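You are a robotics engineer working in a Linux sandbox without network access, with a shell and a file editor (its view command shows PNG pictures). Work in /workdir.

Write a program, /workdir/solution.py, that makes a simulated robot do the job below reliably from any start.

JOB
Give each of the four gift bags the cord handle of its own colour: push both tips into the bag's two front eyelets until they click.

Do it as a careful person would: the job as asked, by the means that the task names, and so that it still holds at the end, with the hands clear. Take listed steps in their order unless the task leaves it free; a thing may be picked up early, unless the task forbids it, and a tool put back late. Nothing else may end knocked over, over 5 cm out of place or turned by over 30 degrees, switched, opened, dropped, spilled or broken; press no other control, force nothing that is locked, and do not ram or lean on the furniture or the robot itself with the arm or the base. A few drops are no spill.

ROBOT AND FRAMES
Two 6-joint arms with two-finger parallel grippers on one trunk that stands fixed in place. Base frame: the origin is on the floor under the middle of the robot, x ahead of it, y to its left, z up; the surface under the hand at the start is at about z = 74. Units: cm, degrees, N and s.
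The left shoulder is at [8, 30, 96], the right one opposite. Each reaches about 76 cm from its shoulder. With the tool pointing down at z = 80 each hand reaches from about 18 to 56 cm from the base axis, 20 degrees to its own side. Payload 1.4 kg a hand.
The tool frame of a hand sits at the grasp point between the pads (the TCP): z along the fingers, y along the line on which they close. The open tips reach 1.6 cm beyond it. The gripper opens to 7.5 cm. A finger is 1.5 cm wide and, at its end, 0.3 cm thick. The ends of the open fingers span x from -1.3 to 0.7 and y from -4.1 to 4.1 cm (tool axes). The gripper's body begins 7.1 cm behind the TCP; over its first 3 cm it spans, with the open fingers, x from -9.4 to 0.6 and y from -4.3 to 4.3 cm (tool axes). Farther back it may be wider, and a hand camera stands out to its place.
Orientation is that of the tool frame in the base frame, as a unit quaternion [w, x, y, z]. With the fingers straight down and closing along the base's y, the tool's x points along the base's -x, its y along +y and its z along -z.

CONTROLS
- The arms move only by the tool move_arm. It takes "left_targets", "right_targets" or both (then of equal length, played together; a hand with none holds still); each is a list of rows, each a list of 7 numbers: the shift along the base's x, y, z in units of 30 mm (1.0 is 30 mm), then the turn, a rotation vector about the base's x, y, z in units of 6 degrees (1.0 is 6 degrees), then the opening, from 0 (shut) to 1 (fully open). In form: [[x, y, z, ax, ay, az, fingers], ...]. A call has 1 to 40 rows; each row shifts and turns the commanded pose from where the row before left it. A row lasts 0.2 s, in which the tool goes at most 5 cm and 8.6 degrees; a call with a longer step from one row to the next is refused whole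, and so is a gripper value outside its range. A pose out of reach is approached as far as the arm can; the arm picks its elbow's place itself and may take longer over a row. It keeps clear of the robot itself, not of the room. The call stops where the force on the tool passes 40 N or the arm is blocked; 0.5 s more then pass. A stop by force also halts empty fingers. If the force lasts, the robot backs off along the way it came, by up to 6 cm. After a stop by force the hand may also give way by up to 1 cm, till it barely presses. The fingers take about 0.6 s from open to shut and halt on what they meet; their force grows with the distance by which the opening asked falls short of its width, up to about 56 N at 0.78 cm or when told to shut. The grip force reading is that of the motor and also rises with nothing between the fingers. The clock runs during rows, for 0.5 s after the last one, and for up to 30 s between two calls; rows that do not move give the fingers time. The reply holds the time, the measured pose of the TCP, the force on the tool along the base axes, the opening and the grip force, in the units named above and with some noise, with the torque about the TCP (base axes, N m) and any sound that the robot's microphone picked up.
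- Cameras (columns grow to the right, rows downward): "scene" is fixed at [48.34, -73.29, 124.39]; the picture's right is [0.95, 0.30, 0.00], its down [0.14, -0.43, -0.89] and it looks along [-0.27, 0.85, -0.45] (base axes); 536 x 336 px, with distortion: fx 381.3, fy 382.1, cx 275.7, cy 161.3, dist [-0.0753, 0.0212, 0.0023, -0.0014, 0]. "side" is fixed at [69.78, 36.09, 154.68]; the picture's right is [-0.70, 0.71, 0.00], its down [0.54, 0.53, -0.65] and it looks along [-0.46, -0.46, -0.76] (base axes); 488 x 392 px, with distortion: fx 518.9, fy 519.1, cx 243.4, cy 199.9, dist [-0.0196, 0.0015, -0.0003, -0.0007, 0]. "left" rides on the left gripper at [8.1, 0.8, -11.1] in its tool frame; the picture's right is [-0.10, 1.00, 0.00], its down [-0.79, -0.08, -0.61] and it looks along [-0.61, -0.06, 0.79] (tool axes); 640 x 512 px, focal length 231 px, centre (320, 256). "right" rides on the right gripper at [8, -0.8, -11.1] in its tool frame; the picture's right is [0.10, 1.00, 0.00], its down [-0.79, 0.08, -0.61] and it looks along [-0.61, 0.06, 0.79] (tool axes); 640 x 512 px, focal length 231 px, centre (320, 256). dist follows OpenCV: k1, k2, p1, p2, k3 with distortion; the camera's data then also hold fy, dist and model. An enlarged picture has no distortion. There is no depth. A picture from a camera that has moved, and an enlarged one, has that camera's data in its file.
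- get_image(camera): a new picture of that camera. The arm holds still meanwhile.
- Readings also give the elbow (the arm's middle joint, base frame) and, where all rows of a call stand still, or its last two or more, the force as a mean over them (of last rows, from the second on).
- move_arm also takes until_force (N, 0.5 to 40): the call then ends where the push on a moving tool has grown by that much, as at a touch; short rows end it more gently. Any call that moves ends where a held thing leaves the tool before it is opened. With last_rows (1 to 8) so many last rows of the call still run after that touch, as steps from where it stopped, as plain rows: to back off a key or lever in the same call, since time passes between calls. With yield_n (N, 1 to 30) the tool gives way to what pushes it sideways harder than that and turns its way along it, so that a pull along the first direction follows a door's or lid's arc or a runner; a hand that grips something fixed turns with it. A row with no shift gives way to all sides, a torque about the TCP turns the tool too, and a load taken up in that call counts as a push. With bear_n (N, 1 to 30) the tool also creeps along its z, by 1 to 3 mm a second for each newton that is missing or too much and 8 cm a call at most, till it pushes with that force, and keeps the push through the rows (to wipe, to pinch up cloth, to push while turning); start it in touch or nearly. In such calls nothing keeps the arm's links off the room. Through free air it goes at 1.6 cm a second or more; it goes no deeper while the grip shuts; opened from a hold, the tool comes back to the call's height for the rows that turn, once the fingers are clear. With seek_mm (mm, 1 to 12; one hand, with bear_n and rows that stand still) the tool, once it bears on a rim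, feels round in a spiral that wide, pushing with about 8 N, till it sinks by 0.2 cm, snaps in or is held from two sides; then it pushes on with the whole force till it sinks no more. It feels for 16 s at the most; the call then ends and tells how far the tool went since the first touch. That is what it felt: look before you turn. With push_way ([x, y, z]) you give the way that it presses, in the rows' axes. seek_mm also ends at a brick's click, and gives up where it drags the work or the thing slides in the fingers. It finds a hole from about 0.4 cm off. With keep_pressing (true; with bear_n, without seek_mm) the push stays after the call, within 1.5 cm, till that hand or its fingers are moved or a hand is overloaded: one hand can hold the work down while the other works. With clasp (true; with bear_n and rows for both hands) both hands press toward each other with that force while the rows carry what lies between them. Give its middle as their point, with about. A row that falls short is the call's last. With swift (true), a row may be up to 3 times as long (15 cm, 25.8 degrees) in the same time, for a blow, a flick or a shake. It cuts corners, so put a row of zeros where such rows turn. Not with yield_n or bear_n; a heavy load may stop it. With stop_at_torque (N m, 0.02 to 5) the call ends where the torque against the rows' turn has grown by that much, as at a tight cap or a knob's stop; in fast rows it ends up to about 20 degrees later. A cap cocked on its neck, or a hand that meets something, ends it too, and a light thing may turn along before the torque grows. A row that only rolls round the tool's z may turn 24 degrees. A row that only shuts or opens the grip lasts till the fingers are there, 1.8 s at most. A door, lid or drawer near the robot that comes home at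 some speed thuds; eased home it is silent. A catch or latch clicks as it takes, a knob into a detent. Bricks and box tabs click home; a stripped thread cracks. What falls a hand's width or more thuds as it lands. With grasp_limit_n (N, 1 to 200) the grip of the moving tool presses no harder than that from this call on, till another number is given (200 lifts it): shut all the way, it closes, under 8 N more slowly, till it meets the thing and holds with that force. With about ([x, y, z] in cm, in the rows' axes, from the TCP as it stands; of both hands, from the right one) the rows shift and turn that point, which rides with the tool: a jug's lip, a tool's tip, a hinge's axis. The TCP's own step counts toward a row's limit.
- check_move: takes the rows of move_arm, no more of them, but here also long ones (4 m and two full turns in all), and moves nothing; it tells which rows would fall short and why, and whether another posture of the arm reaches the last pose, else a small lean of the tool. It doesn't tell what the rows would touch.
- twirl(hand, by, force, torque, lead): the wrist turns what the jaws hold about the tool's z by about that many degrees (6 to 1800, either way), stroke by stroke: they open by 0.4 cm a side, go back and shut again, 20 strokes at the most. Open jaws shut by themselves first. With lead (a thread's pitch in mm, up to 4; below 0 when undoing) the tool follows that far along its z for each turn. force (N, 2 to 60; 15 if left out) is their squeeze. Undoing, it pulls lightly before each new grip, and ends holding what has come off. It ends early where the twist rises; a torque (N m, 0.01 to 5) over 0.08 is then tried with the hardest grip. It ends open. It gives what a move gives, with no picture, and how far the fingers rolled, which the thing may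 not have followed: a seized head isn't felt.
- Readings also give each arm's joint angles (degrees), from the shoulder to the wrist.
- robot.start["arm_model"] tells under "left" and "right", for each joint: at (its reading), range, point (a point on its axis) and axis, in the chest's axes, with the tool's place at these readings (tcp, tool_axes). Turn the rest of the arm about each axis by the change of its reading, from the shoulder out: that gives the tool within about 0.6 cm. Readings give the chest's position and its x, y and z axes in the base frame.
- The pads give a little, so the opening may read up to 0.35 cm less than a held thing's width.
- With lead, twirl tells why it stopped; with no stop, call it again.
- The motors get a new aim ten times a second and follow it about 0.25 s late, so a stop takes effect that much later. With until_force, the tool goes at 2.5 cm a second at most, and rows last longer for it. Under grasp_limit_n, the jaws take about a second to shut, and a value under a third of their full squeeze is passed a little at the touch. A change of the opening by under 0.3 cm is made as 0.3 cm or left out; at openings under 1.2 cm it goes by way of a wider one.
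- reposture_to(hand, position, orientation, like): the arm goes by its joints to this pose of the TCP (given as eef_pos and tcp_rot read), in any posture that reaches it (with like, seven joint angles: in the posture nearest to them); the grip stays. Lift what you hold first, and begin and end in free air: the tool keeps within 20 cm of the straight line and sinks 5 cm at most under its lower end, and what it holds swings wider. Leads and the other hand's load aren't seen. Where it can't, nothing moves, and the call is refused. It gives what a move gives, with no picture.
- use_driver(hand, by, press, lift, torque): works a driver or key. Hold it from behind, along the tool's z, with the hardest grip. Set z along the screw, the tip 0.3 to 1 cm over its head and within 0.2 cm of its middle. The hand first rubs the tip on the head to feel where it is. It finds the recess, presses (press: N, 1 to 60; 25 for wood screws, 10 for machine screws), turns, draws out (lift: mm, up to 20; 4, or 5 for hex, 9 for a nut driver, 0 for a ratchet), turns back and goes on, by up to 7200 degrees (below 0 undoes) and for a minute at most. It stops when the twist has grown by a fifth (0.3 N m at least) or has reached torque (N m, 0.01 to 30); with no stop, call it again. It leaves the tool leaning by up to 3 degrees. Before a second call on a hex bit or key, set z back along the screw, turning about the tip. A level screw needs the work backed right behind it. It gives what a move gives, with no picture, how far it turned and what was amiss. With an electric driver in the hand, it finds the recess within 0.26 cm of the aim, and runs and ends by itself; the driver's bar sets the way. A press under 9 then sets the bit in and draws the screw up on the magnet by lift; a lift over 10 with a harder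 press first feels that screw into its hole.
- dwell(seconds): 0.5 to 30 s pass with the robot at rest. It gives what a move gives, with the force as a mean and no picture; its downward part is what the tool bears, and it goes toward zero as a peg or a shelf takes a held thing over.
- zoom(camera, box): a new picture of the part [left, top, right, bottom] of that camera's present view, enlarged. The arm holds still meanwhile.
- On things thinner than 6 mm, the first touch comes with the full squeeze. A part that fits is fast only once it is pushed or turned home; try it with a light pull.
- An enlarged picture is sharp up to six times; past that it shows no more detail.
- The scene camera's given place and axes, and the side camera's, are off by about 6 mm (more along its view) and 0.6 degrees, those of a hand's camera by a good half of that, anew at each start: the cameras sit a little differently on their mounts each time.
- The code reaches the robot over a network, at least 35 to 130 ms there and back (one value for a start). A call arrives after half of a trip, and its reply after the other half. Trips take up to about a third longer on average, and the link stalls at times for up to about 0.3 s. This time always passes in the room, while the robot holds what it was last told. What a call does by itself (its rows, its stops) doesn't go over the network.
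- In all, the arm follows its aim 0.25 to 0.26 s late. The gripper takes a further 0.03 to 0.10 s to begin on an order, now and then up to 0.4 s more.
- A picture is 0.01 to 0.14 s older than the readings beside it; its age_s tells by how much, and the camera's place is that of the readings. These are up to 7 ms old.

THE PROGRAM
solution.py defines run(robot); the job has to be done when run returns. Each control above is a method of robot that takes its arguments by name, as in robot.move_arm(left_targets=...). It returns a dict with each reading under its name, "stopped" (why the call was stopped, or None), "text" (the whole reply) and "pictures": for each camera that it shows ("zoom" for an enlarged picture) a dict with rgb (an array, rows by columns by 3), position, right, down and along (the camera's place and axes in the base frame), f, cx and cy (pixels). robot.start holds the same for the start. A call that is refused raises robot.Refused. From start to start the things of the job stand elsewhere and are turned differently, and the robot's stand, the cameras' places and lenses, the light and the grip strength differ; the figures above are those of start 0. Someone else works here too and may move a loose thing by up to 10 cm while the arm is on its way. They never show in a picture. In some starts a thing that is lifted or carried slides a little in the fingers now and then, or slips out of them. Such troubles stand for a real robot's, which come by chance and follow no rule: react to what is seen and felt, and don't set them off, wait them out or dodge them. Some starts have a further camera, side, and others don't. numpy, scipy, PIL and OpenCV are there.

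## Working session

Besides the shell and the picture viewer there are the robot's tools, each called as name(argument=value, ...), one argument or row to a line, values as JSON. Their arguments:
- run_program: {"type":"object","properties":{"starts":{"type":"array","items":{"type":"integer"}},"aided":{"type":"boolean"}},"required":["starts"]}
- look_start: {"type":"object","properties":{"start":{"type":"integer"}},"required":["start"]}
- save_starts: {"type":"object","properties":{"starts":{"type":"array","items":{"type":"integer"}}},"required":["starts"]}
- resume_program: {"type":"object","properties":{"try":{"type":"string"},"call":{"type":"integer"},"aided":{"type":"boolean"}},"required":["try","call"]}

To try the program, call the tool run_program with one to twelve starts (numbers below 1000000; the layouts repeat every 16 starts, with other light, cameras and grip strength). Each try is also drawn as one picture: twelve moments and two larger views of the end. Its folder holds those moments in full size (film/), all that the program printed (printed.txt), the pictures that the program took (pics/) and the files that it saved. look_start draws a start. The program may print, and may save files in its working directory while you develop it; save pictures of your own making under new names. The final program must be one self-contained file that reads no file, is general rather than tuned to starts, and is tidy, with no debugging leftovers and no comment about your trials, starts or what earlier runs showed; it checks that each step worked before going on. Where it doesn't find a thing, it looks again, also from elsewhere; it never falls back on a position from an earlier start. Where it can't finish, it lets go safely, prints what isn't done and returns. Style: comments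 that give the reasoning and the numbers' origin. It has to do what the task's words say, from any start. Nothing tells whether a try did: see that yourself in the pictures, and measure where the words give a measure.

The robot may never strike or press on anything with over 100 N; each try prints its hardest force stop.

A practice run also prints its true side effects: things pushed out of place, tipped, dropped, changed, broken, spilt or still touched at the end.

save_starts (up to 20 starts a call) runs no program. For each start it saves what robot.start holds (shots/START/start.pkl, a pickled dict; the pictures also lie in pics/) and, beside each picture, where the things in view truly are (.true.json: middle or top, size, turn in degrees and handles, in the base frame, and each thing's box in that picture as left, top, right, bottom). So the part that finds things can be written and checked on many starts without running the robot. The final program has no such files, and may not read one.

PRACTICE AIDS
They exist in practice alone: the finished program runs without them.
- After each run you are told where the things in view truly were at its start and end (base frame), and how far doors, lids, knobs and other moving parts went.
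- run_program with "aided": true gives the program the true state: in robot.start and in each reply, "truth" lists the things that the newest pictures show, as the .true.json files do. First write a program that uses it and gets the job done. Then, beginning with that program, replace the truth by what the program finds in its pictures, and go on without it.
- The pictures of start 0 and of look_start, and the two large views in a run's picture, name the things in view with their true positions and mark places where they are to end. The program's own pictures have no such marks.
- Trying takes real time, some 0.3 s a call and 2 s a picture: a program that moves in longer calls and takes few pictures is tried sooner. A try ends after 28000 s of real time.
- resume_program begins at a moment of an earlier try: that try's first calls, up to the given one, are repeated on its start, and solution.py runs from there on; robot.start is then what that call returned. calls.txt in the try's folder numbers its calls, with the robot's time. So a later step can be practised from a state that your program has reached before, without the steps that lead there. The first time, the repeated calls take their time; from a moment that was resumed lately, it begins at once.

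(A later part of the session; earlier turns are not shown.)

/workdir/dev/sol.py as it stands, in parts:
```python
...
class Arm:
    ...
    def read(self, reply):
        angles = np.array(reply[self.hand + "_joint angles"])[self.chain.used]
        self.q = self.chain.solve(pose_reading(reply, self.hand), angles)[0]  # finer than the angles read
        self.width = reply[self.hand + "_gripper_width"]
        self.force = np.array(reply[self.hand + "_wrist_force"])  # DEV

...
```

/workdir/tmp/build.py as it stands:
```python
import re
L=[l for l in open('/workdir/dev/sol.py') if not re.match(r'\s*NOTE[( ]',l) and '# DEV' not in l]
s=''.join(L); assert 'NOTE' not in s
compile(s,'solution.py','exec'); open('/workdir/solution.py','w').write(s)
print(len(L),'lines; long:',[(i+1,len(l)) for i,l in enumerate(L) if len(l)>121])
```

```bash
cd /workdir && sed -n 500,1224p dev/sol.py
```

```text
class Arm:
    """One arm, moved in the rack frame with its soft, sticky joints allowed for."""
    # Measured with small steps and pushes, shoulder to wrist: the degrees that a joint
    # stays behind its aim, those that it hangs to one side, and its stiffness in N m/rad.
    FRICTION = np.array([0.4, 1.05, 0.85, 1.05, 0.65, 0.85])
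    SAG = np.array([-0.2, 0.2, 0.15, 0.05, -0.25, -0.15])
    STIFFNESS = np.array([80, 80, 80, 10, 10, 10])
    SHOULDER, WRIST = [1], [3, 4]  # the joints that lift the arm, and that pitch and swing the hand

    def __init__(self, robot, rack, hand):
        self.robot, self.rack, self.hand = robot, rack, hand
        self.side = 1 if hand == "left" else -1
        self.slot = slice(7, 13) if hand == "left" else slice(13, 19)
        self.chain = Chain(robot.start, hand)
        picture = robot.start["pictures"][hand]
        camera = make_pose(picture["position"], [picture["right"], picture["down"], picture["along"]])
        self.mount = inv(pose_reading(robot.start, hand)) @ camera
        self.focal = picture["f"]
        self.size = np.array(np.shape(picture["rgb"])[1::-1])
        self.friction, self.sag = self.FRICTION.copy(), self.SAG.copy()
        self.own = np.zeros(6)  # the joint offsets that the last picture added to the rack's estimate
        self.opening = 1.0
        self.located = self.parked = self.clicked = False
        self.held = None  # the pose of a tip in the tool frame
        self.read(robot.start)
        self.aim = self.q

    def read(self, reply):
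        angles = np.array(reply[self.hand + "_joint angles"])[self.chain.used]
        self.q = self.chain.solve(pose_reading(reply, self.hand), angles)[0]  # finer than the angles read
        self.width = reply[self.hand + "_gripper_width"]
        self.force = np.array(reply[self.hand + "_wrist_force"])  # DEV

    def call(self, control, **arguments):
        """Use a control of the robot, listening for a click meanwhile."""
        try:
            reply = getattr(self.robot, control)(**arguments)
        except self.robot.Refused as refusal:
            raise Trouble(f"{control} was refused: {refusal}") from refusal
        self.clicked |= any(sound in reply["text"].partition("heard")[2] for sound in ("snap", "click"))
        return reply

    def offsets(self):
        return self.rack.state[self.slot] + self.own

    def pose(self):
        return inv(self.rack.frame()) @ self.chain.pose(self.q + self.offsets())

    def from_base(self, x, y, z, yaw, tilt):
        """A pose given in the base frame for the left hand, and mirrored for the right."""
        return inv(self.rack.frame()) @ shift(x, y * self.side, z) @ turn("z", yaw * self.side) @ pointing(tilt)

    def solve(self, goal):
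        """Joint readings at which the tool is truly at goal, and how far that falls short."""
        q, miss = self.chain.solve(self.rack.frame() @ goal, self.chain.zero)
        return q - self.offsets(), miss

    def strain(self, goals):
        """0 for poses in easy reach, over 1 too near a joint's end, a straight elbow or the robot's body."""
        q, miss = self.solve(goals)
        room = np.minimum(q - self.chain.low - [0, 0, 15, 0, 0, 0], self.chain.high - q).min(-1)
        camera = (self.chain.pose(q) @ self.mount)[..., :3, 3]
        clear = np.maximum(camera[..., 0] - BODY_FRONT, camera[..., 2] - BODY_TOP)
        return miss / 2 + np.maximum(0, 15 - room) / 10 + np.maximum(0, 2.5 - clear) / 1.5

    def play(self, rows):
        for first in range(0, len(rows), 40):  # the most rows that a call takes
            reply = self.call("move_arm", **{self.hand + "_targets": [
                [*map(float, row), self.opening] for row in rows[first:first + 40]]})
            self.read(reply)
            if reply["stopped"] or rows.any() and "out of reach" in reply["text"]:
                self.aim = self.q  # the robot goes on from where it stopped
                raise Trouble(f"the {self.hand} arm didn't get through its move")

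    def drive(self, aim, step):
        """Ease the command to these joint angles: the TCP in a line, its turn as the joints give it."""
        def path(shares):
            poses = self.chain.pose(self.aim + np.outer(shares, aim - self.aim))
            poses[:, :3, 3] = poses[0, :3, 3] + np.outer(shares, poses[-1, :3, 3] - poses[0, :3, 3])
            return between(poses[:-1], poses[1:])

        tenths = path(np.linspace(0, 1, 11))
        # No row is longer than step cm and 8 degrees, though easing makes the middle ones pi/2 times the mean.
        rows = 10 * max(norm(tenths[:, :3], axis=1).max() / step, norm(tenths[:, 3:], axis=1).max() / 8)
        steps = path((1 - np.cos(np.linspace(0, np.pi, int(rows * np.pi / 2) + 3))) / 2)
        self.parked = False
        self.play(np.r_[steps / [3, 3, 3, 6, 6, 6], np.zeros((1, 6))])
        self.aim = aim

    def point_rates(self, q, point):
        """How far (cm, rack frame) a degree of each joint shifts a point given in the tool frame."""
        jac, lever = self.chain.jacobian(q), self.chain.pose(q)[:3, :3] @ point
        return self.rack.frame()[:3, :3].T @ (jac[:3] + np.cross(np.radians(jac[3:].T), lever).T)

    def move(self, goal, step=4.0, push=None):
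        """Go to a pose. push = (N along the rack's x, point in the tool frame) aims as far beyond as that needs."""
        q, miss = self.solve(goal)
        if miss > 1:
            raise Trouble(f"the {self.hand} arm can't reach")
        way = np.clip((q - self.q) / 0.12, -1, 1)  # a joint that is all but there is left stuck
        aim = q + way * self.friction - self.sag
        if push:
            torque = push[0] * np.degrees(self.point_rates(q, push[1])[0]) / 100
            aim += np.degrees(torque / self.STIFFNESS)
        near = norm(between(self.pose(), goal)[:3]) < 8  # on a longer way a joint may turn round
        self.drive(aim, step)
        short = q - self.q
        NOTE('move', self.hand, goal[:3, 3], between(self.pose(), goal), short, way, self.force)
        if push is None and near and goal[2, 3] > 2:
            # In free air what is left over tells how this joint's friction and sag differ.
            short = np.clip(short, -1.5, 1.5)
            self.friction = np.clip(self.friction + 0.25 * short * way, 0.1, 2)
            self.sag -= 0.35 * short * np.abs(way)

    def travel(self, goal):
        """Go to a pose with an empty hand. A longer way leads over the fitted tips, as cords hang from them."""
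        if norm(between(self.pose(), goal)[:2]) > 10:
            for end in (self.pose(), goal):
                rise = EYE_HEIGHT + 4.5 - end[2, 3]
                above = shift(-rise / 3, 0, rise) @ end
                if rise > 2 and self.strain(above) < 1:
                    self.move(above)
        self.move(goal)

    def nudge(self, point, step, joints):
        """Shift a point of the tool frame by step = (y, z) or (z,) with as many joints; the others stay stuck."""
        aim = self.aim.copy()
        change = np.linalg.solve(self.point_rates(self.q, point)[-len(step):, joints], step)
        rest = (self.q - self.sag)[joints]
        lag = np.maximum(self.friction[joints], np.sign(change) * (aim[joints] - rest))
        aim[joints] = np.where(np.abs(change) > 0.15, rest + change + np.sign(change) * lag, aim[joints])
        self.drive(aim, 0.3)

    def land(self, goal):
        """Come down until the fingertips rest on the table.

        The last 0.6 cm are left to the shoulder: all joints together would scrape and press.
        """
        q, tcp = self.solve(goal)[0], np.zeros(3)
        q[self.SHOULDER] += 0.6 / self.point_rates(q, tcp)[2, self.SHOULDER]
        above = inv(self.rack.frame()) @ self.chain.pose(q + self.offsets())
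        self.move(shift(z=1) @ above, 2)
        for _ in range(3):
            self.move(above, 0.5)
            if norm(between(self.pose(), above)[:2]) < 0.22:  # a third of the room beside the barrel
                break
        for _ in range(2):
            drop = between(self.pose(), goal)[2:3]
            if drop < -0.2:
                self.nudge(tcp, drop, self.SHOULDER)
        NOTE('land', between(self.pose(), goal), self.force)

    def relax(self):
        """Stop pressing: aim the joints at where they are."""
        self.drive(self.q - self.sag, 2)

    def grip(self, opening):
        self.opening = opening
        self.play(np.zeros((2, 6)))

    def park(self):
        """Go out of the other arm's way: high up before the own shoulder."""
        if not self.parked:
            self.opening = 1.0
            self.travel(self.from_base(27, 38, 101, 0, 0))
            self.parked = True

    def look(self):
        """A picture, which also corrects the arm's pose; the first is searched as wide as 6 degrees reach."""
        view = View(self.call("get_image", camera=self.hand)["pictures"][self.hand], self.pose() @ self.mount)
        view.located = self.rack.locate(self, view, 1.5 if self.located else 4.5)
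        self.located |= view.located
        NOTE('view', 'look', view)
        return view

    def zoom(self, point, half):
        """An enlarged picture of half cm around a point of the tool frame; its pose is in that frame."""
        local = place(inv(self.mount), point)
        size = np.array([1, 0.8]) * max(108, 2 * half * self.focal / local[2])  # 108 px give six times
        corner = np.clip(self.size / 2 + self.focal * local[:2] / local[2] - size / 2, 0, self.size - size)
        box = [int(value) for value in np.r_[corner, corner + size]]
        return View(self.call("zoom", camera=self.hand, box=box)["pictures"]["zoom"], self.mount)

    def close_up(self, point, half):
        """The same for a point of the rack frame, with its pose in that frame."""
        view = self.zoom(place(inv(self.pose()), point), half)
        view.pose = self.pose() @ self.mount
        return view

    def measure_mount(self):
        """Find how the camera sits on the hand from the open fingertips, seen against the wall."""
        for y, yaw, tilt in ((20, 0, 50), (10, -15, 55), (25, -10, 62)):
            self.move(self.from_base(37, y, 100, yaw, tilt))
            view = self.zoom([0, 0, 0], 5.6)  # the open fingers span 4.1 cm to each side
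            ends = find_fingers(view)

            def misses(offset):
                view.pose = shift(*offset) @ self.mount
                return (view.project(FINGERTIPS) - ends).ravel()

            fit = least_squares(misses, np.zeros(3))
            NOTE('mount', fit.x, fit.fun)
            if norm(fit.x) < 1.6 and np.abs(fit.fun).max() < 4:  # it is some millimetres off, not more
                self.mount = shift(*fit.x) @ self.mount
                return


# ------------------------------------------------------------------ the job

# Where along a tip the fingertips' lowest corner may lie: farther back they hold
# only its cone, and 0.1 cm farther forward they meet the bag before it is home.
GRIP_RANGE = -0.85, 0.2


def holding(tilt, backward=False):
    """The tool's pose in the frame of a tip that it grips across the barrel.

    The fingertips' lowest corner is then just on the table, so the pads cover as
    much of the barrel as they can, and it lies in the middle of GRIP_RANGE.
    """
    lean = pointing(tilt)
    corner = [np.mean(GRIP_RANGE) - 0.1, 0, -BARREL_RADIUS - 0.08]  # the hand meets the table 0.1 cm early
    return turn("z", 180 * backward) @ shift(*(corner - place(lean, FINGER_CORNER))) @ lean


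class Job:
    """What is known of the handles, and the steps that get them onto the bags.

    Choices are weighed by costs in one scale: 0 is easy, and 1 is at the limit of reach or clearance.
    """
    HANG = 24.5           # from the held barrel down to the pin of the hanging one: 21 cm of cord and a tip
    READY = 0.33          # opening that leaves 0.6 cm on each side of a barrel
    TILTS = (40, 35, 45)  # keep the gripper's body off the bag and the camera off the table
    PATIENCE = 12         # failed steps after which a handle is given up; moving it counts half
    SHOWN = shift(-3.8, 0, 4.2) @ turn("y", -24)  # from there the camera sees the tip over the bags
    AROUND = np.array([(-10, -7), (0, -17), (10, -7)])  # (y, x) of three looks that give depth
    # A map of the table from the rail to the robot's body, at the height of a lying tip's axis.
    GRID = np.dstack(np.broadcast_arrays(*np.meshgrid(np.arange(-30, RAIL_FRONT - 0.3, 0.1), np.arange(-48, 48, 0.1)),
                                         BARREL_RADIUS))

    def __init__(self, robot):
        self.rack = Rack()
        self.arms = [Arm(robot, self.rack, hand) for hand in ("left", "right")]
        self.tips = {colour: [] for colour in COLOURS}  # those lying on the table
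        self.cover = {colour: np.zeros(self.GRID.shape[:2], bool) for colour in COLOURS}
        self.done = {colour: [] for colour in COLOURS}  # sides whose tip has clicked in
        self.setbacks = dict.fromkeys(COLOURS, 0)

    def use(self, arm):
        """Only one arm is out at a time, so they can't meet."""
        for other in self.arms:
            if other is not arm:
                other.park()
        return arm

    # ---- looking

    def look_from(self, goal):
        """Take a picture from this pose with the arm that gets there best: (arm, view)."""
        arm = self.use(min(self.arms, key=lambda arm: arm.strain(goal) + 0.3 * arm.parked))
        arm.opening = 1.0
        arm.travel(goal)
        return arm, arm.look()

    def find_rack(self, arm):
        """Let this arm's camera see the bags from two places, or from more until it has found all four."""
        self.use(arm).measure_mount()
        for count, (y, yaw) in enumerate(((12, 0), (2, 0), (24, 0), (0, -20), (30, 20))):
            arm.move(arm.from_base(36, y, 94, yaw, 30))
            arm.look()
            if count and arm.located and len(self.rack.known) == len(COLOURS):
                self.scan(13 * arm.side)
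                return

    def scan(self, y, x=-13):
        """Look down on the table around y and renew what is known of that part."""
        arm, view = self.look_from(shift(x, y, 17.5) @ pointing(10))

        def in_view(points, margin):
            """Inside the picture, above the fingers in it, and seen from over 40 degrees up."""
            u, v = np.moveaxis(view.project(points), -1, 0)
            ray = points - view.pose[:3, 3]
            fingers = view.project(place(arm.pose(), FINGERTIPS))[:, 1].min()
            return ((u > margin) & (u < arm.size[0] - margin) & (v > margin) & (v < fingers)
                    & (norm(ray[..., :2], axis=-1) < -1.15 * ray[..., 2]))

        inside = in_view(self.GRID, 12)
        for colour in COLOURS:
            own, found = view.sample(tints(view, colour)[0], self.GRID) * inside, []
            for lump in find_lumps(own):
                spot = self.GRID[lump]
                if len(found) + len(self.done[colour]) < 2 and all(norm(t[:3, 3] - spot) > 1.3 for t in found):
< truncated lines 295-431 >
...ions.append((cost + more, arm, tip, grip, spot))
        return min((option for option in options if option[0] < 20), key=lambda option: option[0], default=None)

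    # ---- handling

    def hover(self, arm, goal, opening):
        """Bring the hand over something that it is to take, and find out where it truly is."""
        self.use(arm).opening = opening
        arm.travel(goal)
        if norm(between(arm.pose(), goal)[:3]) > 3.5:  # friction alone leaves it up to 2.5 cm short
            raise Trouble(f"something holds the {arm.hand} hand back")
        arm.look()

    def pick(self, arm, colour, tip, grip):
        """Take a lying tip; arm.held is then its pose in the tool frame."""
        self.hover(arm, shift(z=4) @ tip @ grip, self.READY)
        view = arm.close_up(tip[:3, 3], 4.5)
        # The distance is better known from above, so only the bearing is corrected here.
        across = np.cross([0, 1, 0], place(inv(tip), view.pose[:3, 3]))

        def seen(x):
            return tip @ shift(*(x[0] * across / norm(across))) @ shift(y=x[1]) @ turn("z", x[2])

        x, wrong = fit_barrel(view, *tints(view, colour), seen, [0, 0, 0], [0.3, 0.5, 5])
        NOTE('hover', x, wrong)
        self.tips[colour] = [other for other in self.tips[colour] if other is not tip]
        if wrong > 0.3 or norm(x[:2]) > 0.9:  # two views of a tip at rest differ by some millimetres only
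            raise Trouble(f"the {colour} tip no longer lies where it was seen")
        goal = seen(x) @ grip
        arm.land(goal)
        arm.held = inv(grip)  # the fingers centre and straighten the barrel as they shut
        arm.held[[0, 2], 3] = (inv(arm.pose()) @ goal @ inv(grip))[[0, 2], 3]
        # On the hard table a jolt may set off the force stop, though the grip is good.
        with suppress(Trouble):
            arm.grip(0)
        with suppress(Trouble):
            arm.nudge(np.zeros(3), [0.6], arm.SHOULDER)
        NOTE('shut', arm.width)
        self.check_grip(arm, colour)
        self.carry(arm, colour, shift(-0.5, 0, 4) @ arm.pose() @ arm.held)

    def check_grip(self, arm, colour):
        if not 0.8 < arm.width < 1.25:  # the pads give, so the 1.2 cm barrel reads about 1.05
            raise Trouble(f"the {arm.hand} hand doesn't hold the {colour} tip")

    def carry(self, arm, colour, pose, step=2.0):
        arm.move(pose @ inv(arm.held), step)
        self.check_grip(arm, colour)

    def put_down(self, arm, spot, grip):
        """Lay the held tip on the table, with the hand as it is for that grip."""
        arm.move(shift(z=4) @ spot @ grip, 2)
        arm.move(shift(z=0.3) @ spot @ grip, 1)
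        arm.grip(self.READY)
        arm.held = None
        arm.move(shift(z=5) @ spot @ grip, 2)

    def drag_out(self, colour):
        """Pull a handle into the open by its cord, as no tip of it can be taken where it lies."""
        point, way = self.find_cord(colour)
        pinch = shift(*point[:2], max(BARREL_RADIUS, point[2] - 0.6))
        end = np.array([-12, point[1], 2.5])
        for side in self.done[colour]:  # swing it out around the fitted tip without pulling on that
            anchor = self.tip_at(colour, side, 0)[:3, 3]
            end[1] = (end[1] + anchor[1]) / 2
            end = anchor + (end - anchor) * min(1, (norm(point - anchor) + 2) / norm(end - anchor))
        hands = np.array([pinch @ turn("z", yaw) @ holding(tilt) for yaw in range(-75, 76, 15) for tilt in (40, 25)])
        slant = np.abs(hands[:, :3, 1] @ way)  # the cord has to pass between the fingers
        pulled = shift(*(end - point)) @ hands
        costs = np.array([np.maximum(self.cost(arm, hands), self.cost(arm, pulled)) for arm in self.arms])
        arm, best = np.unravel_index(np.argmin(costs + 5 * (costs >= 1) + 2 * slant), costs.shape)
        NOTE('drag', colour, point, way, end, costs[arm, best], slant[best], heading(hands[best]))
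        if costs[arm, best] >= 1:
            raise Trouble(f"the {colour} cord is out of reach")
        arm = self.arms[arm]
        self.hover(arm, shift(-3, 0, 6) @ hands[best], 0.45)
        arm.land(hands[best])
        with suppress(Trouble):
            arm.grip(0)
        NOTE('snap', 'pinched', arm.width)
        arm.move(shift(z=1) @ hands[best], 1)
        arm.move(pulled[best], 1)
        arm.grip(0.45)
        arm.move(shift(-3, 0, 6) @ pulled[best], 2)
        self.tips[colour] = []
        self.scan(end[1])
        NOTE('snap', 'released')

    def lay_other(self, arm, colour, landing):
        """Lift the handle until its other tip hangs, and lay that down with its pin toward the bags."""
        x, y = landing[:2, 3]
        above = x + PIN_END + 3  # the cord leaves the held tip backward and hangs 3 cm behind it
        # Straight up drags the cord least; a stretched arm has to turn and start on its way.
        start = arm.pose()[1, 3]
        ways = [(share, yaw) for share in (0, 0.15, 0.3, 0.5, 1) for yaw in (0, -20, 20, -40, 40)]
        tops = np.array([shift(-7, start + share * (y - start), self.HANG + 3) @ turn("z", yaw) for share, yaw in ways])
        costs = 3 * arm.strain(tops @ inv(arm.held)) + [share + abs(yaw) / 200 for share, yaw in ways]
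        self.tips[colour], self.cover[colour][:] = [], False
        self.carry(arm, colour, tops[costs.argmin()], 3)
        self.carry(arm, colour, shift(above, y, self.HANG + 3))
        NOTE('snap', 'hang')
        self.carry(arm, colour, shift(above, y, self.HANG), 1)
        self.carry(arm, colour, shift(above - 6, y, self.HANG - 6), 1)
        self.tips[colour] = [landing]
        NOTE('snap', 'laid')

    def tip_at(self, colour, side, depth):
        """The pose of a tip whose pin is that deep in an eyelet."""
        return shift(*self.rack.eyelet(colour, side)) @ shift(depth - PIN_END)

    def inspect(self, arm, colour, side):
        """Measure how the tip sits in the fingers: over the bags, as it wouldn't stand out before its own."""
        self.carry(arm, colour, self.tip_at(colour, side, 0) @ self.SHOWN)
        view = arm.zoom(arm.held[:3, 3], 3.4)
        NOTE('inhand', view, arm.held, colour, arm)
        held = measure_held(view, arm.held)
        if (held is None or not 28 < np.degrees(np.arcsin(held[2, 0])) < 55
                or not GRIP_RANGE[0] < place(inv(held), FINGER_CORNER)[0] < GRIP_RANGE[1]):
            # Outside 28 to 55 degrees the hand's camera or body would be in the way.
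            raise Trouble(f"the {colour} tip doesn't sit well in the fingers")
        arm.held = held

    def insert(self, arm, colour, side, aside):
        """One go at the eyelet, aimed aside = (y, z) of its middle; True if the tip clicked in."""
        pin = place(arm.held, [PIN_END, 0, 0])

        def off():
            return place(arm.pose(), pin) - self.rack.eyelet(colour, side) - [0, *aside]

        def press(depth, force, roll=0):
            tip = shift(0, *aside) @ self.tip_at(colour, side, depth)
            goals = np.array([tip @ turn("x", angle) @ inv(arm.held) for angle in (roll, roll / 2, 0)])
            # A joint turns about as far as the tip rolls. A stretched elbow needs over twice that, so it rolls less.
            q = arm.solve(goals)[0]
            easy = (arm.strain(goals) < 1) & (np.abs(q - q[-1]).max(1) < 18)
            arm.move(next(iter(goals[easy]), goals[-1]), 2, (force, pin))
            NOTE('snap', 'push', force, off(), arm.clicked)

        for gap in (1.1, 0.4):
            self.carry(arm, colour, shift(0, *aside) @ self.tip_at(colour, side, -gap))
        arm.look()
        NOTE('servo', off())
        NOTE('snap', 'standoff')
        arm.clicked = False
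        press(0.2, 0)
        # The hole takes the pin's point from about 0.12 cm off. Every joint starts with
        # a jerk of about 0.3 degrees: 0.2 cm from the shoulder, under 0.1 cm from the wrist.
        for _ in range(3):
            NOTE('snap', 'contact', off())
            if norm(off()[1:]) > 0.08:
                arm.nudge(pin, -off()[1:], arm.WRIST)
        if norm(off()[1:]) < 0.2:
            with suppress(Trouble):  # a stop ends the push, and the click tells how it went
                press(0.5, 4)
                press(0.8, 10)
                arm.look()  # under load the readings run ahead of the hand
                NOTE('snap', 'seen', off(), arm.clicked)
                if off()[0] > 0.22 or arm.clicked:  # deeper than a pin that stands on the rim
                    # The barb sticks half way in; rolling the tip to and fro eases it through.
                    # With the joints' friction on top, 20 N reach the task text's firmest fit.
                    force = 10
                    for count in range(20):
                        if not arm.clicked:
                            force = min(20, 12 + count // 2 * 2)
                            press(1, force, 8 * (-1) ** count)
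                    press(1, force)
            arm.relax()
            NOTE('snap', 'relaxed', off(), arm.clicked)
        if not arm.clicked:
            press(-0.6, 0)
        return arm.clicked

    def fit_tip(self, arm, colour, side):
        """Push the held tip into this eyelet and let go of it; after four misses, feel around the hole."""
        for count, aside in enumerate([(0, 0)] * 4 + [(0, 0.12), (0, -0.12), (0.12, 0), (-0.12, 0)]):
            if count % 2 == 0:  # a miss may have shifted the tip in the fingers
                self.inspect(arm, colour, side)
                self.carry(arm, colour, self.tip_at(colour, side, -2))
                arm.look()
            if self.insert(arm, colour, side, aside):
                self.done[colour].append(side)
                arm.held = None
                arm.grip(self.READY)
                arm.move(shift(-4, 0, 4) @ arm.pose(), 2)
                NOTE('snap', 'released')
                return
            self.carry(arm, colour, self.tip_at(colour, side, -2))
        raise Trouble(f"the {colour} tip didn't click")

    def advance(self, colour):
        """Fit one tip of this handle, or move one to where it can be fitted from."""
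        self.search(colour)
        grasp = self.best_grasp(colour)
        if grasp is None:
            plan = self.best_shift(colour)
            self.setbacks[colour] += 0.5
            if plan is None:
                self.drag_out(colour)
                return
            _, arm, tip, grip, spot = plan
            NOTE('shift', colour, arm.hand, plan[0], tip[:2, 3], heading(tip), spot[:2, 3], heading(spot))
            self.pick(arm, colour, tip, grip)
            self.put_down(arm, spot, grip)
            self.scan(spot[1, 3])
            return
        _, arm, tip, grip = grasp
        NOTE('grasp', colour, arm.hand, grasp[0], tip[:2, 3], heading(tip))
        if self.done[colour]:
            self.pick(arm, colour, tip, grip)
            self.fit_tip(arm, colour, self.free_sides(colour)[0])
            self.cover[colour][:] = False
        else:
            _, landing, side = self.best_landing(arm, colour)
            NOTE('landing', _, landing[:2, 3], side)
            self.pick(arm, colour, tip, grip)
            self.lay_other(arm, colour, landing)
            self.fit_tip(arm, colour, side)
            self.scan(landing[1, 3])

    def let_go(self, colour):
        """After a failed step: lay down what is still held, lift the hand and look at the table anew."""
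        for arm in self.arms:
            if not arm.parked:
                pose, holds, arm.held = arm.pose(), arm.held is not None and arm.width > 0.2, None
                back = shift(min(0, -7 - pose[0, 3]), 0, max(0, 6 - pose[2, 3])) @ pose
                if holds and pose[2, 3] > 3:
                    arm.move(back, 2)
                    self.put_down(arm, self.best_place(arm, colour, holding(40), pose)[1], holding(40))
                else:
                    arm.grip(self.READY)
                    arm.move(back, 2)
                self.tips[colour] = []
                self.scan(np.clip(arm.pose()[1, 3], -28, 28))

    def review(self, colour):
        """Look at a bag's eyelets; one whose hole shows has no tip in it, whatever was heard."""
        arm, view = self.look_from(shift(-11, self.rack.bag_y(colour), 15) @ pointing(35))
        if view.located:
            view = arm.close_up([0, self.rack.bag_y(colour), EYE_HEIGHT], 4.5)
            covered = [view.sample(tint(view.rgb, colour), face_grid(eyelet[1:], 0.2, 0.05)).mean()
                       for eyelet in (self.rack.eyelet(colour, side) for side in (0, 1))]
            NOTE('review', colour, self.done[colour], np.array(covered))
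            fitted = [side for side in self.done[colour] if covered[side] > 0.8]  # a cord covers less
            self.setbacks[colour] += len(self.done[colour]) - len(fitted)
            self.done[colour] = fitted

    def urgency(self, colour):
        """Lower goes first: a handle that is half fitted, then one that lies on top and is easy to take."""
        grasp = self.best_grasp(colour)
        cost = grasp[0] if grasp else 1.5 if self.tips[colour] else 4
        if grasp and not self.done[colour]:
            cost += self.best_landing(grasp[1], colour)[0]
        NOTE('urgency', colour, cost, self.crossings(colour))
        return cost + self.crossings(colour) - 2 * len(self.done[colour]) + self.setbacks[colour]

    def work(self):
        """Advance the handles until each is fitted and has been looked at, or has used up its setbacks."""
        for arm in self.arms:
            attempt(self.find_rack, arm, tries=3)
        unseen = set()
        while True:
            todo = [colour for colour in COLOURS if colour in self.rack.known
                    and len(self.done[colour]) < 2 and self.setbacks[colour] < self.PATIENCE]
            if todo:
                step, colour = self.advance, min(todo, key=self.urgency)
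                unseen.add(colour)
            elif unseen:  # first on the side of the arm that is out
                step, colour = self.review, (max if self.arms[1].parked else min)(unseen, key=self.rack.bag_y)
                unseen.remove(colour)
            else:
                return
            if not attempt(step, colour):
                self.setbacks[colour] += 1
                attempt(self.let_go, colour, tries=3)


def attempt(step, *arguments, tries=1):
    """Carry out a step and tell whether it worked within that many tries."""
    for _ in range(tries):
        try:
            step(*arguments)
            return True
        except Trouble as trouble:
            print(f"Setback: {trouble}.")
            NOTE('snap', 'trouble', trouble)
    return False


def run(robot):
    job = Job(robot)
    job.work()
    for arm in job.arms:
        attempt(arm.park, tries=3)
    missing = [f"{2 - len(sides)} of the {colour} tips" for colour, sides in job.done.items() if len(sides) < 2]
    print(f"Not fitted: {', '.join(missing)}." if missing else "All four handles are fitted.")
```

```bash
cd /workdir && python3 tmp/build.py && cp dev/sol.py tmp/sol_034.py && cp solution.py tmp/final_034.py && python3 -c "import ast;ast.parse(open('solution.py').read())" && grep -n "NOTE\|DEV" solution.py; sed -n 793,932p dev/sol.py
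```

```text
1191 lines; long: []
                if len(found) + len(self.done[colour]) < 2 and all(norm(t[:3, 3] - spot) > 1.3 for t in found):
                    tip = find_tip(arm.close_up(spot, 4), colour, spot)
                    if tip is not None and all(norm(t[:3, 3] - tip[:3, 3]) > 1 for t in found):
                        found.append(tip)
            # Two barrels can't lie closer than they are thick, so such a find is the same tip.
            kept = [tip for tip in self.tips[colour] if not in_view(tip[:3, 3], 20)
                    and all(norm(tip[:3, 3] - new[:3, 3]) > 1.5 for new in found)]
            self.tips[colour] = (found + kept)[:2 - len(self.done[colour])]
            self.cover[colour][inside] = own[inside] > 0.5
        NOTE('scan', y, view.located, {c: [np.r_[t[:2, 3], heading(t)] for t in self.tips[c]] for c in COLOURS})
        return view

    def search(self, colour):
        """Look for the handle from more and more places until a tip of it is in view."""
        places = [(y, x) for x in (-13, -19) for y in (0, -14, 14, -28, 28)]
        if self.done[colour]:
            places = self.AROUND + [self.rack.bag_y(colour), 0]
        for y, x in places:
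            if not self.tips[colour]:
                self.scan(y, x)

    def find_cord(self, colour):
        """The lowest stretch of a cord that is clear of the rail, from three views: its middle and direction."""
        if not self.done[colour] and not self.cover[colour].any():
            raise Trouble(f"the {colour} handle is nowhere to be seen")
        y = self.rack.bag_y(colour) if self.done[colour] else np.median(self.GRID[self.cover[colour]][:, 1])
        points = np.array([layer.reshape(-1, 3) for layer in np.mgrid[-18:-4.5:0.2, y - 14:y + 14:0.2, 0.25:8:0.2].T])
        views = [self.scan(y + aside, x) for aside, x in self.AROUND]
        points = points[np.min([view.sample(tints(view, colour)[0], points) for view in views], 0) > 0.5]
        # 2.6 cm of cord fill some 60 cells; a third of that tells it from stray ones.
        solid = points[KDTree(points).query_ball_point(points, 1.3, return_length=True) > 20]
        if not solid.size:
            raise Trouble(f"the {colour} cord is nowhere to be seen")
        stretch = points[norm(points - solid[np.argmin(solid @ [0.3, 0, 1])], axis=1) < 1.3]
        NOTE('cord', len(points), len(stretch), stretch.mean(0))
        return stretch.mean(0), np.linalg.svd(stretch - stretch.mean(0), full_matrices=False)[2][0]

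    # ---- planning

    def crowding(self, points, colours):
        """Share of the points (last but one axis) that cords or tips of these colours lie on."""
        cover = np.any([self.cover[colour] for colour in colours], 0)
        cell = np.round((points - self.GRID[0, 0]) / 0.1).astype(int)
        return cover[cell[..., 1].clip(0, len(cover) - 1), cell[..., 0].clip(0, cover.shape[1] - 1)].mean(-1)

    def nearness(self, hands):
        """0 where the hand keeps 1 cm from rail, bags and fitted tips; 1 where it would touch."""
        x, y, z = np.moveaxis(HAND @ np.swapaxes(hands[..., :3, :3], -1, -2) + hands[..., None, :3, 3], -1, 0)
        gaps = [np.maximum(RAIL_FRONT - x, z - RAIL_TOP), np.maximum(-x, z - BAG_TOP)]
        for colour in COLOURS:
            for side in self.done[colour]:
                _, eye_y, eye_z = self.rack.eyelet(colour, side)
                gaps.append(np.maximum(-2.5 - x, np.hypot(y - eye_y, z - eye_z) - 1.2))
        return np.maximum(0, 1 - np.min(gaps, 0).min(-1))

    def cost(self, arm, hands):
        return arm.strain(hands) + self.nearness(hands)

    def free_sides(self, colour):
        return [side for side in (0, 1) if side not in self.done[colour]]

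    def fitters(self, colour):
        """(arm, cost) for each arm that reaches this bag's free eyelets."""
        hands = np.array([self.tip_at(colour, side, 0) @ pose @ holding(40)
                          for side in self.free_sides(colour)
                          for pose in (shift(1) @ turn("x", 4), shift(1) @ turn("x", -4), self.SHOWN)])
        costs = [(arm, arm.strain(hands).max()) for arm in self.arms]
        return [(arm, cost) for arm, cost in costs if cost < 0.6] or [min(costs, key=lambda c: c[1])]

    def grasps(self, arm, colour, grips):
        """(cost, tip, grip) for each of these grips that the arm can take on a lying tip; the first grip is best."""
        # The strips of table that the fingers sweep as they shut, in the tip's frame.
        jaws = np.array([[x, side * y, 0] for x in np.linspace(-1.4, 1.2, 14) for y in np.linspace(0.7, 1.7, 6)
                         for side in (-1, 1)])
        options = []
        for tip in self.tips[colour]:
            # Another handle's cord that is caught in the fingers would be carried along.
            caught = min(3, 40 * self.crowding(place(tip, jaws), set(COLOURS) - {colour}))
            caught += 2 * self.crowding(place(tip, jaws[np.abs(jaws[:, 1]) > 1]), [colour])
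            hands = tip @ np.array(grips)
            costs = np.maximum(self.cost(arm, hands), self.cost(arm, shift(z=4) @ hands))
            options += [(costs[i] + caught + 0.1 * i, tip, grips[i]) for i in np.flatnonzero(costs < 1)]
        return options

    def best_grasp(self, colour):
        """(cost, arm, tip, grip): the easiest way to take a tip so that it can go straight in, or None."""
        options = [(cost + reach + 0.1 * arm.parked, arm, tip, grip) for arm, reach in self.fitters(colour)
                   for cost, tip, grip in self.grasps(arm, colour, [holding(tilt) for tilt in self.TILTS])]
        return min(options, key=lambda option: option[0], default=None)

    def clutter(self, tips, colour):
        """How much of the other handles lies around these places for a tip."""
        around = [[x, y, 0] for x in np.linspace(-4, 3, 29) for y in np.linspace(-2.2, 2.2, 19)]
        return 8 * self.crowding(np.array([place(tip, around) for tip in tips]), set(COLOURS) - {colour})

    def crossings(self, colour):
        """How often other cords lie over this one: they cut its tint into pieces."""
        own = self.cover[colour]
        others = np.any([self.cover[other] for other in COLOURS if other != colour], 0)
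        _, pieces, stats, _ = cv2.connectedComponentsWithStats(np.uint8(own))
        _, groups = cv2.connectedComponents(own | cv2.dilate(np.uint8(others), np.ones((7, 7))))
        large = own & (stats[pieces, cv2.CC_STAT_AREA] > 40)  # a centimetre of cord
        return len(np.unique(pieces[large])) - len(np.unique(groups[large]))

    def best_landing(self, arm, colour):
        """(cost, pose, first eyelet): a free place for the second tip while the first goes in."""
        # Best is 10 cm before the bag and 4 cm to the free side: the cord is slack and clear of the hand.
        places = [(x, way * y, int(way < 0)) for x in (-8.5, -10, -11.5) for y in (0, *range(2, 8)) for way in (-1, 1)]
        tips = np.array([lying(x, self.rack.bag_y(colour) + y, 0) for x, y, _ in places])
        costs = self.cost(arm, tips @ holding(40)) + arm.strain(shift(5, 0, self.HANG + 3) @ tips @ holding(40))
        costs += [abs(x + 10) / 10 + abs(abs(y) - 4) / 15 for x, y, _ in places]
        costs += self.clutter(tips, colour)
        return costs.min(), tips[costs.argmin()], places[costs.argmin()][2]

    def best_place(self, arm, colour, grip, start):
        """(cost, pose): where this arm can put a tip down so that it is then easy to take for fitting."""
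        # A fitted tip ties the other one to its bag; else it may go as far as the cord is long.
        middle, span = (self.rack.bag_y(colour), 7) if self.done[colour] else (start[1, 3], 18)
        tips = np.array([lying(x, middle + y, yaw) for x in (-8, -10, -12) for y in np.linspace(-span, span, 13)
                         for yaw in (-90, -45, -20, 0, 20, 45, 90)])
        later = np.min([self.cost(fitter, tips @ holding(40)) + reach for fitter, reach in self.fitters(colour)], 0)
        now = np.maximum(self.cost(arm, tips @ grip), self.cost(arm, shift(z=4) @ tips @ grip))
        costs = now + 20 * (now > 1)  # 20 rules a place out
        costs += np.minimum(2 * later, 4 + later / 10) + self.clutter(tips, colour)
        for other in self.tips[colour]:
            if other is not start:
                costs += np.maximum(0, 5 - norm(tips[:, :2, 3] - other[:2, 3], axis=1))
        costs += norm(tips[:, :2, 3] - start[:2, 3], axis=1) / 25 + [abs(heading(tip)) / 150 for tip in tips]
        return costs.min(), tips[costs.argmin()]

    def best_shift(self, colour):
        """(cost, arm, tip, grip, place) for moving a tip that can't be fitted from where it lies."""
        grips = [holding(tilt, backward) for tilt in (40, 25, 10, -5) for backward in (False, True)]
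        options = []
        for arm in self.arms:
            for cost, tip, grip in sorted(self.grasps(arm, colour, grips), key=lambda option: option[0])[:4]:
                more, spot = self.best_place(arm, colour, grip, tip)
                options.append((cost + more, arm, tip, grip, spot))
        return min((option for option in options if option[0] < 20), key=lambda option: option[0], default=None)
```

run_program(
  starts=[7019,640006,777708,6003],
)

```text
start 7019: the program ran to its end; ended at 509 s after 309 calls; force stops 0; side effects: none; picture: runs/034_start7019/film.png
truly, at the start (base frame, cm): red cord handle middle [35.3, -3.8, 74.3]; red handle tip middle [40.7, 0.5, 74.6], turned -72.0 degrees; red handle tip middle [42.2, -4.2, 74.6], turned -72.0 degrees; yellow cord handle middle [30.6, 9.1, 74.0]; yellow handle tip middle [36.7, 12.1, 74.6], turned -86.0 degrees; yellow handle tip middle [37.1, 7.1, 74.6], turned -86.0 degrees; blue cord handle middle [35.6, -16.5, 74.3]; blue handle tip middle [42.5, -17.5, 74.6], turned -119.0 degrees; blue handle tip middle [40.0, -21.9, 74.6], turned -119.0 degrees; green cord handle middle [37.8, 8.5, 74.3]; green handle tip middle [42.9, 13.3, 74.6], turned -76.0 degrees; green handle tip middle [44.1, 8.5, 74.6], turned -76.0 degrees; feed plate middle [52.5, 36.5, 75.3], turned 0.0 degrees; bridge middle [44.5, 44.2, 74.6], turned -90.0 degrees
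truly, at the end (base frame, cm): red cord handle middle [48.1, 19.6, 81.2]; red handle tip middle [51.3, 22.4, 85.3], turned 89.0 degrees; red handle tip middle [51.3, 17.4, 85.3], turned -90.0 degrees; yellow cord handle middle [48.0, 7.6, 81.2]; yellow handle tip middle [51.3, 9.8, 85.3], turned -90.0 degrees; yellow handle tip middle [51.3, 4.8, 85.3], turned 108.0 degrees; blue cord handle middle [47.9, -5.5, 81.2]; blue handle tip middle [51.3, -7.8, 85.3], turned -90.0 degrees; blue handle tip middle [51.3, -2.8, 85.3], turned 90.0 degrees; green cord handle middle [48.2, -17.5, 81.3]; green handle tip middle [51.2, -15.4, 85.3], turned -90.0 degrees; green handle tip middle [51.3, -20.4, 85.3], turned 90.0 degrees; bridge middle [44.5, 44.2, 74.6], turned -90.0 degrees; bridge middle [44.5, 49.8, 74.6], turned -90.0 degrees; feed plate middle [52.5, 36.5, 75.3], turned 0.0 degrees; bearing block middle [42.3, 56.8, 75.3], turned -90.0 degrees
All four handles are fitted.

start 640006: the program ran to its end; ended at 547 s after 354 calls; force stops 1, the hardest at 40 N; side effects: none; picture: runs/034_start640006/film.png
truly, at the start (base frame, cm): red cord handle middle [31.4, 2.2, 74.3]; red handle tip middle [38.0, 4.1, 74.6], turned -95.0 degrees; red handle tip middle [37.6, -0.9, 74.6], turned -95.0 degrees; yellow cord handle middle [24.9, 23.2, 73.6]; yellow handle tip middle [30.6, 26.6, 74.6], turned -82.0 degrees; yellow handle tip middle [31.3, 21.7, 74.6], turned -82.0 degrees; blue cord handle middle [27.9, -16.3, 74.3]; blue handle tip middle [33.1, -11.8, 74.6], turned -71.0 degrees; blue handle tip middle [34.8, -16.5, 74.6], turned -71.0 degrees; green cord handle middle [36.0, 13.8, 74.3]; green handle tip middle [42.9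, 13.5, 74.6], turned -114.0 degrees; green handle tip middle [40.9, 8.9, 74.6], turned -114.0 degrees; feed plate middle [47.5, 41.5, 75.3], turned 0.0 degrees; bridge middle [39.5, 49.2, 74.6], turned -90.0 degrees
truly, at the end (base frame, cm): red cord handle middle [43.1, 25.1, 81.2]; red handle tip middle [46.3, 27.4, 85.3], turned -90.0 degrees; red handle tip middle [46.3, 22.4, 85.3], turned 108.0 degrees; yellow cord handle middle [42.9, 12.5, 81.3]; yellow handle tip middle [46.3, 9.8, 85.3], turned 90.0 degrees; yellow handle tip middle [46.2, 14.8, 85.3], turned -90.0 degrees; blue cord handle middle [43.0, -0.6, 81.2]; blue handle tip middle [46.3, 2.2, 85.3], turned 90.0 degrees; blue handle tip middle [46.3, -2.8, 85.3], turned -90.0 degrees; green cord handle middle [43.0, -13.1, 81.1]; green handle tip middle [46.3, -10.4, 85.3], turned 57.0 degrees; green handle tip middle [46.3, -15.4, 85.3], turned -90.0 degrees; bridge middle [39.5, 49.2, 74.6], turned -90.0 degrees; feed plate middle [47.5, 41.5, 75.3], turned 0.0 degrees; bridge middle [39.5, 54.8, 74.6], turned -90.0 degrees; bearing block middle [37.3, 61.8, 75.3], turned -90.0 degrees
Setback: the red tip doesn't sit well in the fingers.
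All four handles are fitted.

start 777708: the program ran to its end; ended at 467 s after 315 calls; force stops 1, the hardest at 40 N; side effects: none; picture: runs/034_start777708/film.png
truly, at the start (base frame, cm): red cord handle middle [32.3, 3.4, 74.3]; red handle tip middle [39.2, 3.2, 74.6], turned -112.0 degrees; red handle tip middle [37.3, -1.4, 74.6], turned -112.0 degrees; yellow cord handle middle [34.7, 25.6, 74.3]; yellow handle tip middle [39.0, 31.0, 74.6], turned -60.0 degrees; yellow handle tip middle [41.5, 26.7, 74.6], turned -60.0 degrees; blue cord handle middle [27.6, -10.2, 74.3]; blue handle tip middle [33.5, -6.6, 74.6], turned -80.0 degrees; blue handle tip middle [34.4, -11.5, 74.6], turned -80.0 degrees; green cord handle middle [28.5, 13.1, 74.3]; green handle tip middle [33.4, 17.9, 74.6], turned -67.0 degrees; green handle tip middle [35.4, 13.3, 74.6], turned -67.0 degrees; feed plate middle [47.5, 46.5, 75.3], turned 0.0 degrees; bridge middle [39.5, 54.2, 74.6], turned -90.0 degrees
truly, at the end (base frame, cm): red cord handle middle [42.9, 30.0, 81.2]; red handle tip middle [46.3, 27.4, 85.3], turned 90.0 degrees; red handle tip middle [46.3, 32.4, 85.3], turned -90.0 degrees; yellow cord handle middle [42.9, 17.2, 81.2]; yellow handle tip middle [46.3, 14.8, 85.3], turned -90.0 degrees; yellow handle tip middle [46.3, 19.8, 85.3], turned 90.0 degrees; blue cord handle middle [42.9, 4.8, 81.2]; blue handle tip middle [46.3, 2.2, 85.3], turned 90.0 degrees; blue handle tip middle [46.3, 7.2, 85.3], turned -90.0 degrees; green cord handle middle [43.0, -8.1, 81.2]; green handle tip middle [46.3, -5.4, 85.3], turned 78.0 degrees; green handle tip middle [46.3, -10.4, 85.3], turned -90.0 degrees; bridge middle [39.5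, 54.2, 74.6], turned -90.0 degrees; feed plate middle [47.5, 46.5, 75.3], turned 0.0 degrees; bridge middle [39.5, 59.8, 74.6], turned -90.0 degrees; side cheek middle [55.0, 55.0, 78.1], turned -90.0 degrees
Setback: the left arm didn't get through its move.
All four handles are fitted.

start 6003: the program ran to its end; ended at 467 s after 301 calls; force stops 1, the hardest at 40 N; side effects: none; picture: runs/034_start6003/film.png
truly, at the start (base frame, cm): red cord handle middle [36.6, -6.1, 74.3]; red handle tip middle [43.5, -7.0, 74.6], turned -118.0 degrees; red handle tip middle [41.1, -11.4, 74.6], turned -118.0 degrees; yellow cord handle middle [31.1, 19.0, 74.1]; yellow handle tip middle [37.5, 21.6, 74.6], turned -90.0 degrees; yellow handle tip middle [37.5, 16.6, 74.6], turned -90.0 degrees; blue cord handle middle [34.0, -17.3, 74.3]; blue handle tip middle [40.5, -15.0, 74.6], turned -91.0 degrees; blue handle tip middle [40.4, -20.0, 74.6], turned -91.0 degrees; green cord handle middle [38.9, 4.3, 74.3]; green handle tip middle [44.2, 8.7, 74.6], turned -72.0 degrees; green handle tip middle [45.8, 3.9, 74.6], turned -72.0 degrees; feed plate middle [52.5, 36.5, 75.3], turned 0.0 degrees; bridge middle [44.5, 44.2, 74.6], turned -90.0 degrees
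truly, at the end (base frame, cm): red cord handle middle [47.9, 20.0, 81.1]; red handle tip middle [51.3, 17.4, 85.2], turned 90.0 degrees; red handle tip middle [51.3, 22.4, 85.3], turned -90.0 degrees; yellow cord handle middle [47.9, 7.5, 81.3]; yellow handle tip middle [51.3, 4.8, 85.3], turned 90.0 degrees; yellow handle tip middle [51.3, 9.8, 85.3], turned -90.0 degrees; blue cord handle middle [48.0, -5.6, 81.2]; blue handle tip middle [51.3, -2.8, 85.3], turned 89.0 degrees; blue handle tip middle [51.3, -7.8, 85.3], turned -90.0 degrees; green cord handle middle [48.0, -17.8, 81.3]; green handle tip middle [51.3, -20.4, 85.3], turned 90.0 degrees; green handle tip middle [51.3, -15.4, 85.3], turned -90.0 degrees; bridge middle [44.5, 44.2, 74.6], turned -90.0 degrees; bridge middle [44.5, 49.8, 74.6], turned -90.0 degrees; bearing block middle [42.3, 56.8, 75.3], turned -90.0 degrees; feed plate middle [52.5, 36.5, 75.3], turned 0.0 degrees
All four handles are fitted.
```

```bash
cd /workdir && for s in 640006 777708 6003; do echo == $s; ls runs/034_start$s | head; grep -n -i "stop" runs/034_start$s/calls.txt | cut -c1-300; done; sed -n 1,8p runs/034_start6003/calls.txt | cut -c1-250; cat tmp/tr.sh; cat tmp/nv.sh
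```

```text
== 640006
calls.txt
film
film.png
pics
printed.txt
solution.py
== 777708
calls.txt
film
film.png
pics
printed.txt
solution.py
== 6003
calls.txt
film
film.png
pics
printed.txt
solution.py
1 3.0 s move_arm
2 6.2 s move_arm
3 6.3 s zoom
4 8.3 s move_arm
5 8.3 s get_image
6 11.1 s move_arm
7 11.2 s get_image
8 13.5 s move_arm
#!/bin/bash
# usage: tr.sh PATTERN [lines before]
for f in /workdir/runs/$1/notes.txt; do
  if grep -q trouble $f; then echo "== $(basename $(dirname $f))"; grep -v -E " (marks|urgency) " $f | grep -B${2:-3} --no-group-separator "snap trouble" | sed 's/  */ /g; s/\[ /\[/g; s/(the readings are from.*//; s/approached as far as the arm can//' | cut -c1-${3:-170}; fi
done
#!/bin/bash
# usage: nv.sh run from to [all]
f=/workdir/runs/$1/notes.txt
if [ -n "$4" ]; then awk -v a=$2 -v b=$3 '$1>=a && $1<=b' $f | grep -v " marks " | sed 's/  */ /g; s/\[ /\[/g' | cut -c1-190
else awk -v a=$2 -v b=$3 '$1>=a && $1<=b' $f | grep -v -E " (marks|move|servo|mount|shut) " | grep -v -E "snap (push|contact|standoff|hang|released)" | sed 's/  */ /g; s/\[ /\[/g' | cut -c1-200; fi
```

View /workdir/runs/034_start640006/film.png

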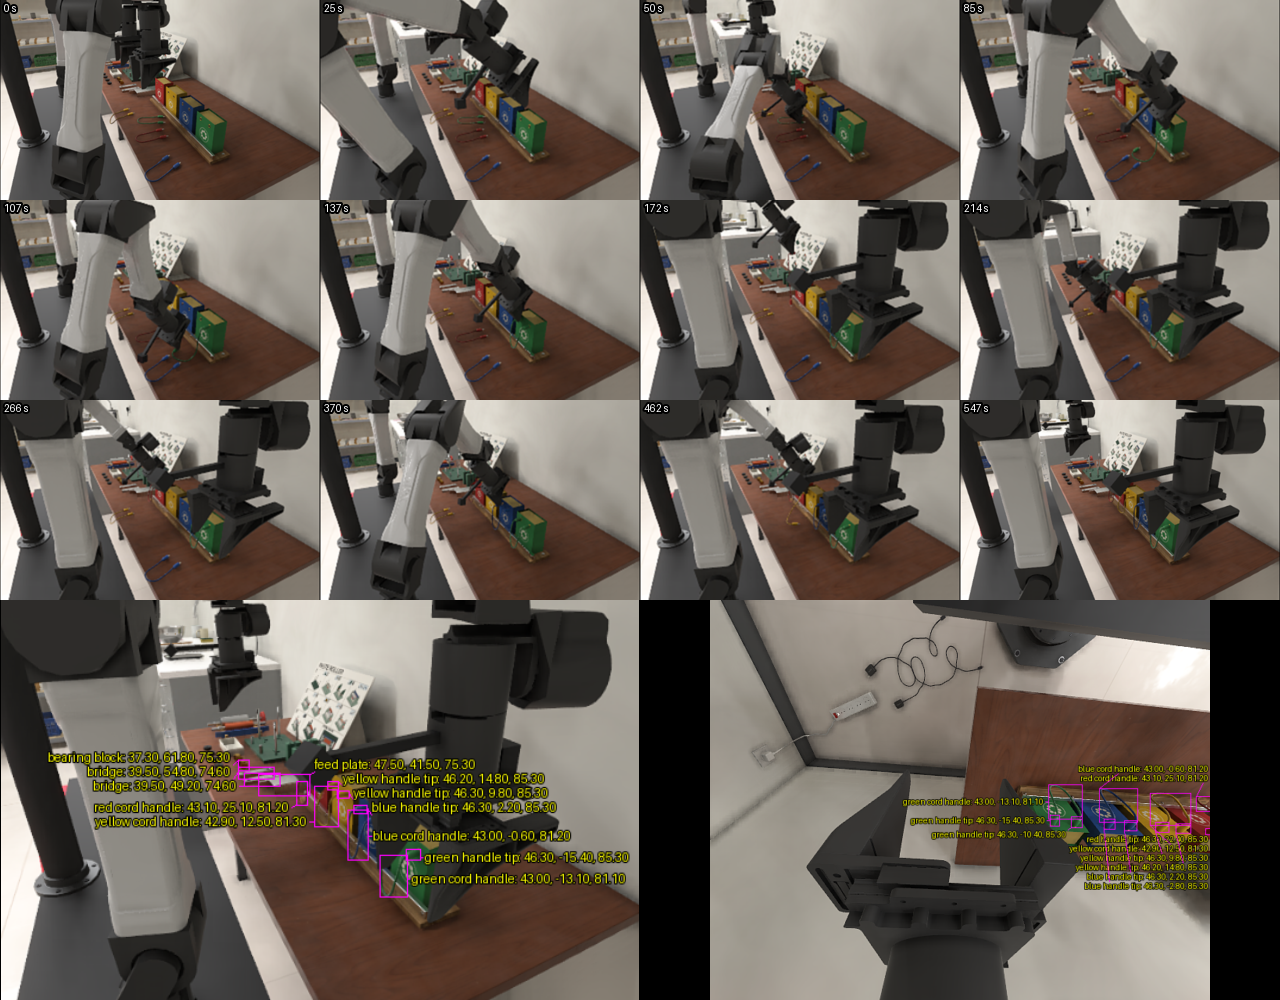

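```bash
cd /workdir && cat tmp/wrapper_solution.py && cat dev/opts.py && cp tmp/wrapper_solution.py solution.py
```

```text
import sys; sys.path.insert(0,'/workdir/dev')
from wrap import run
VIEWS=False
```

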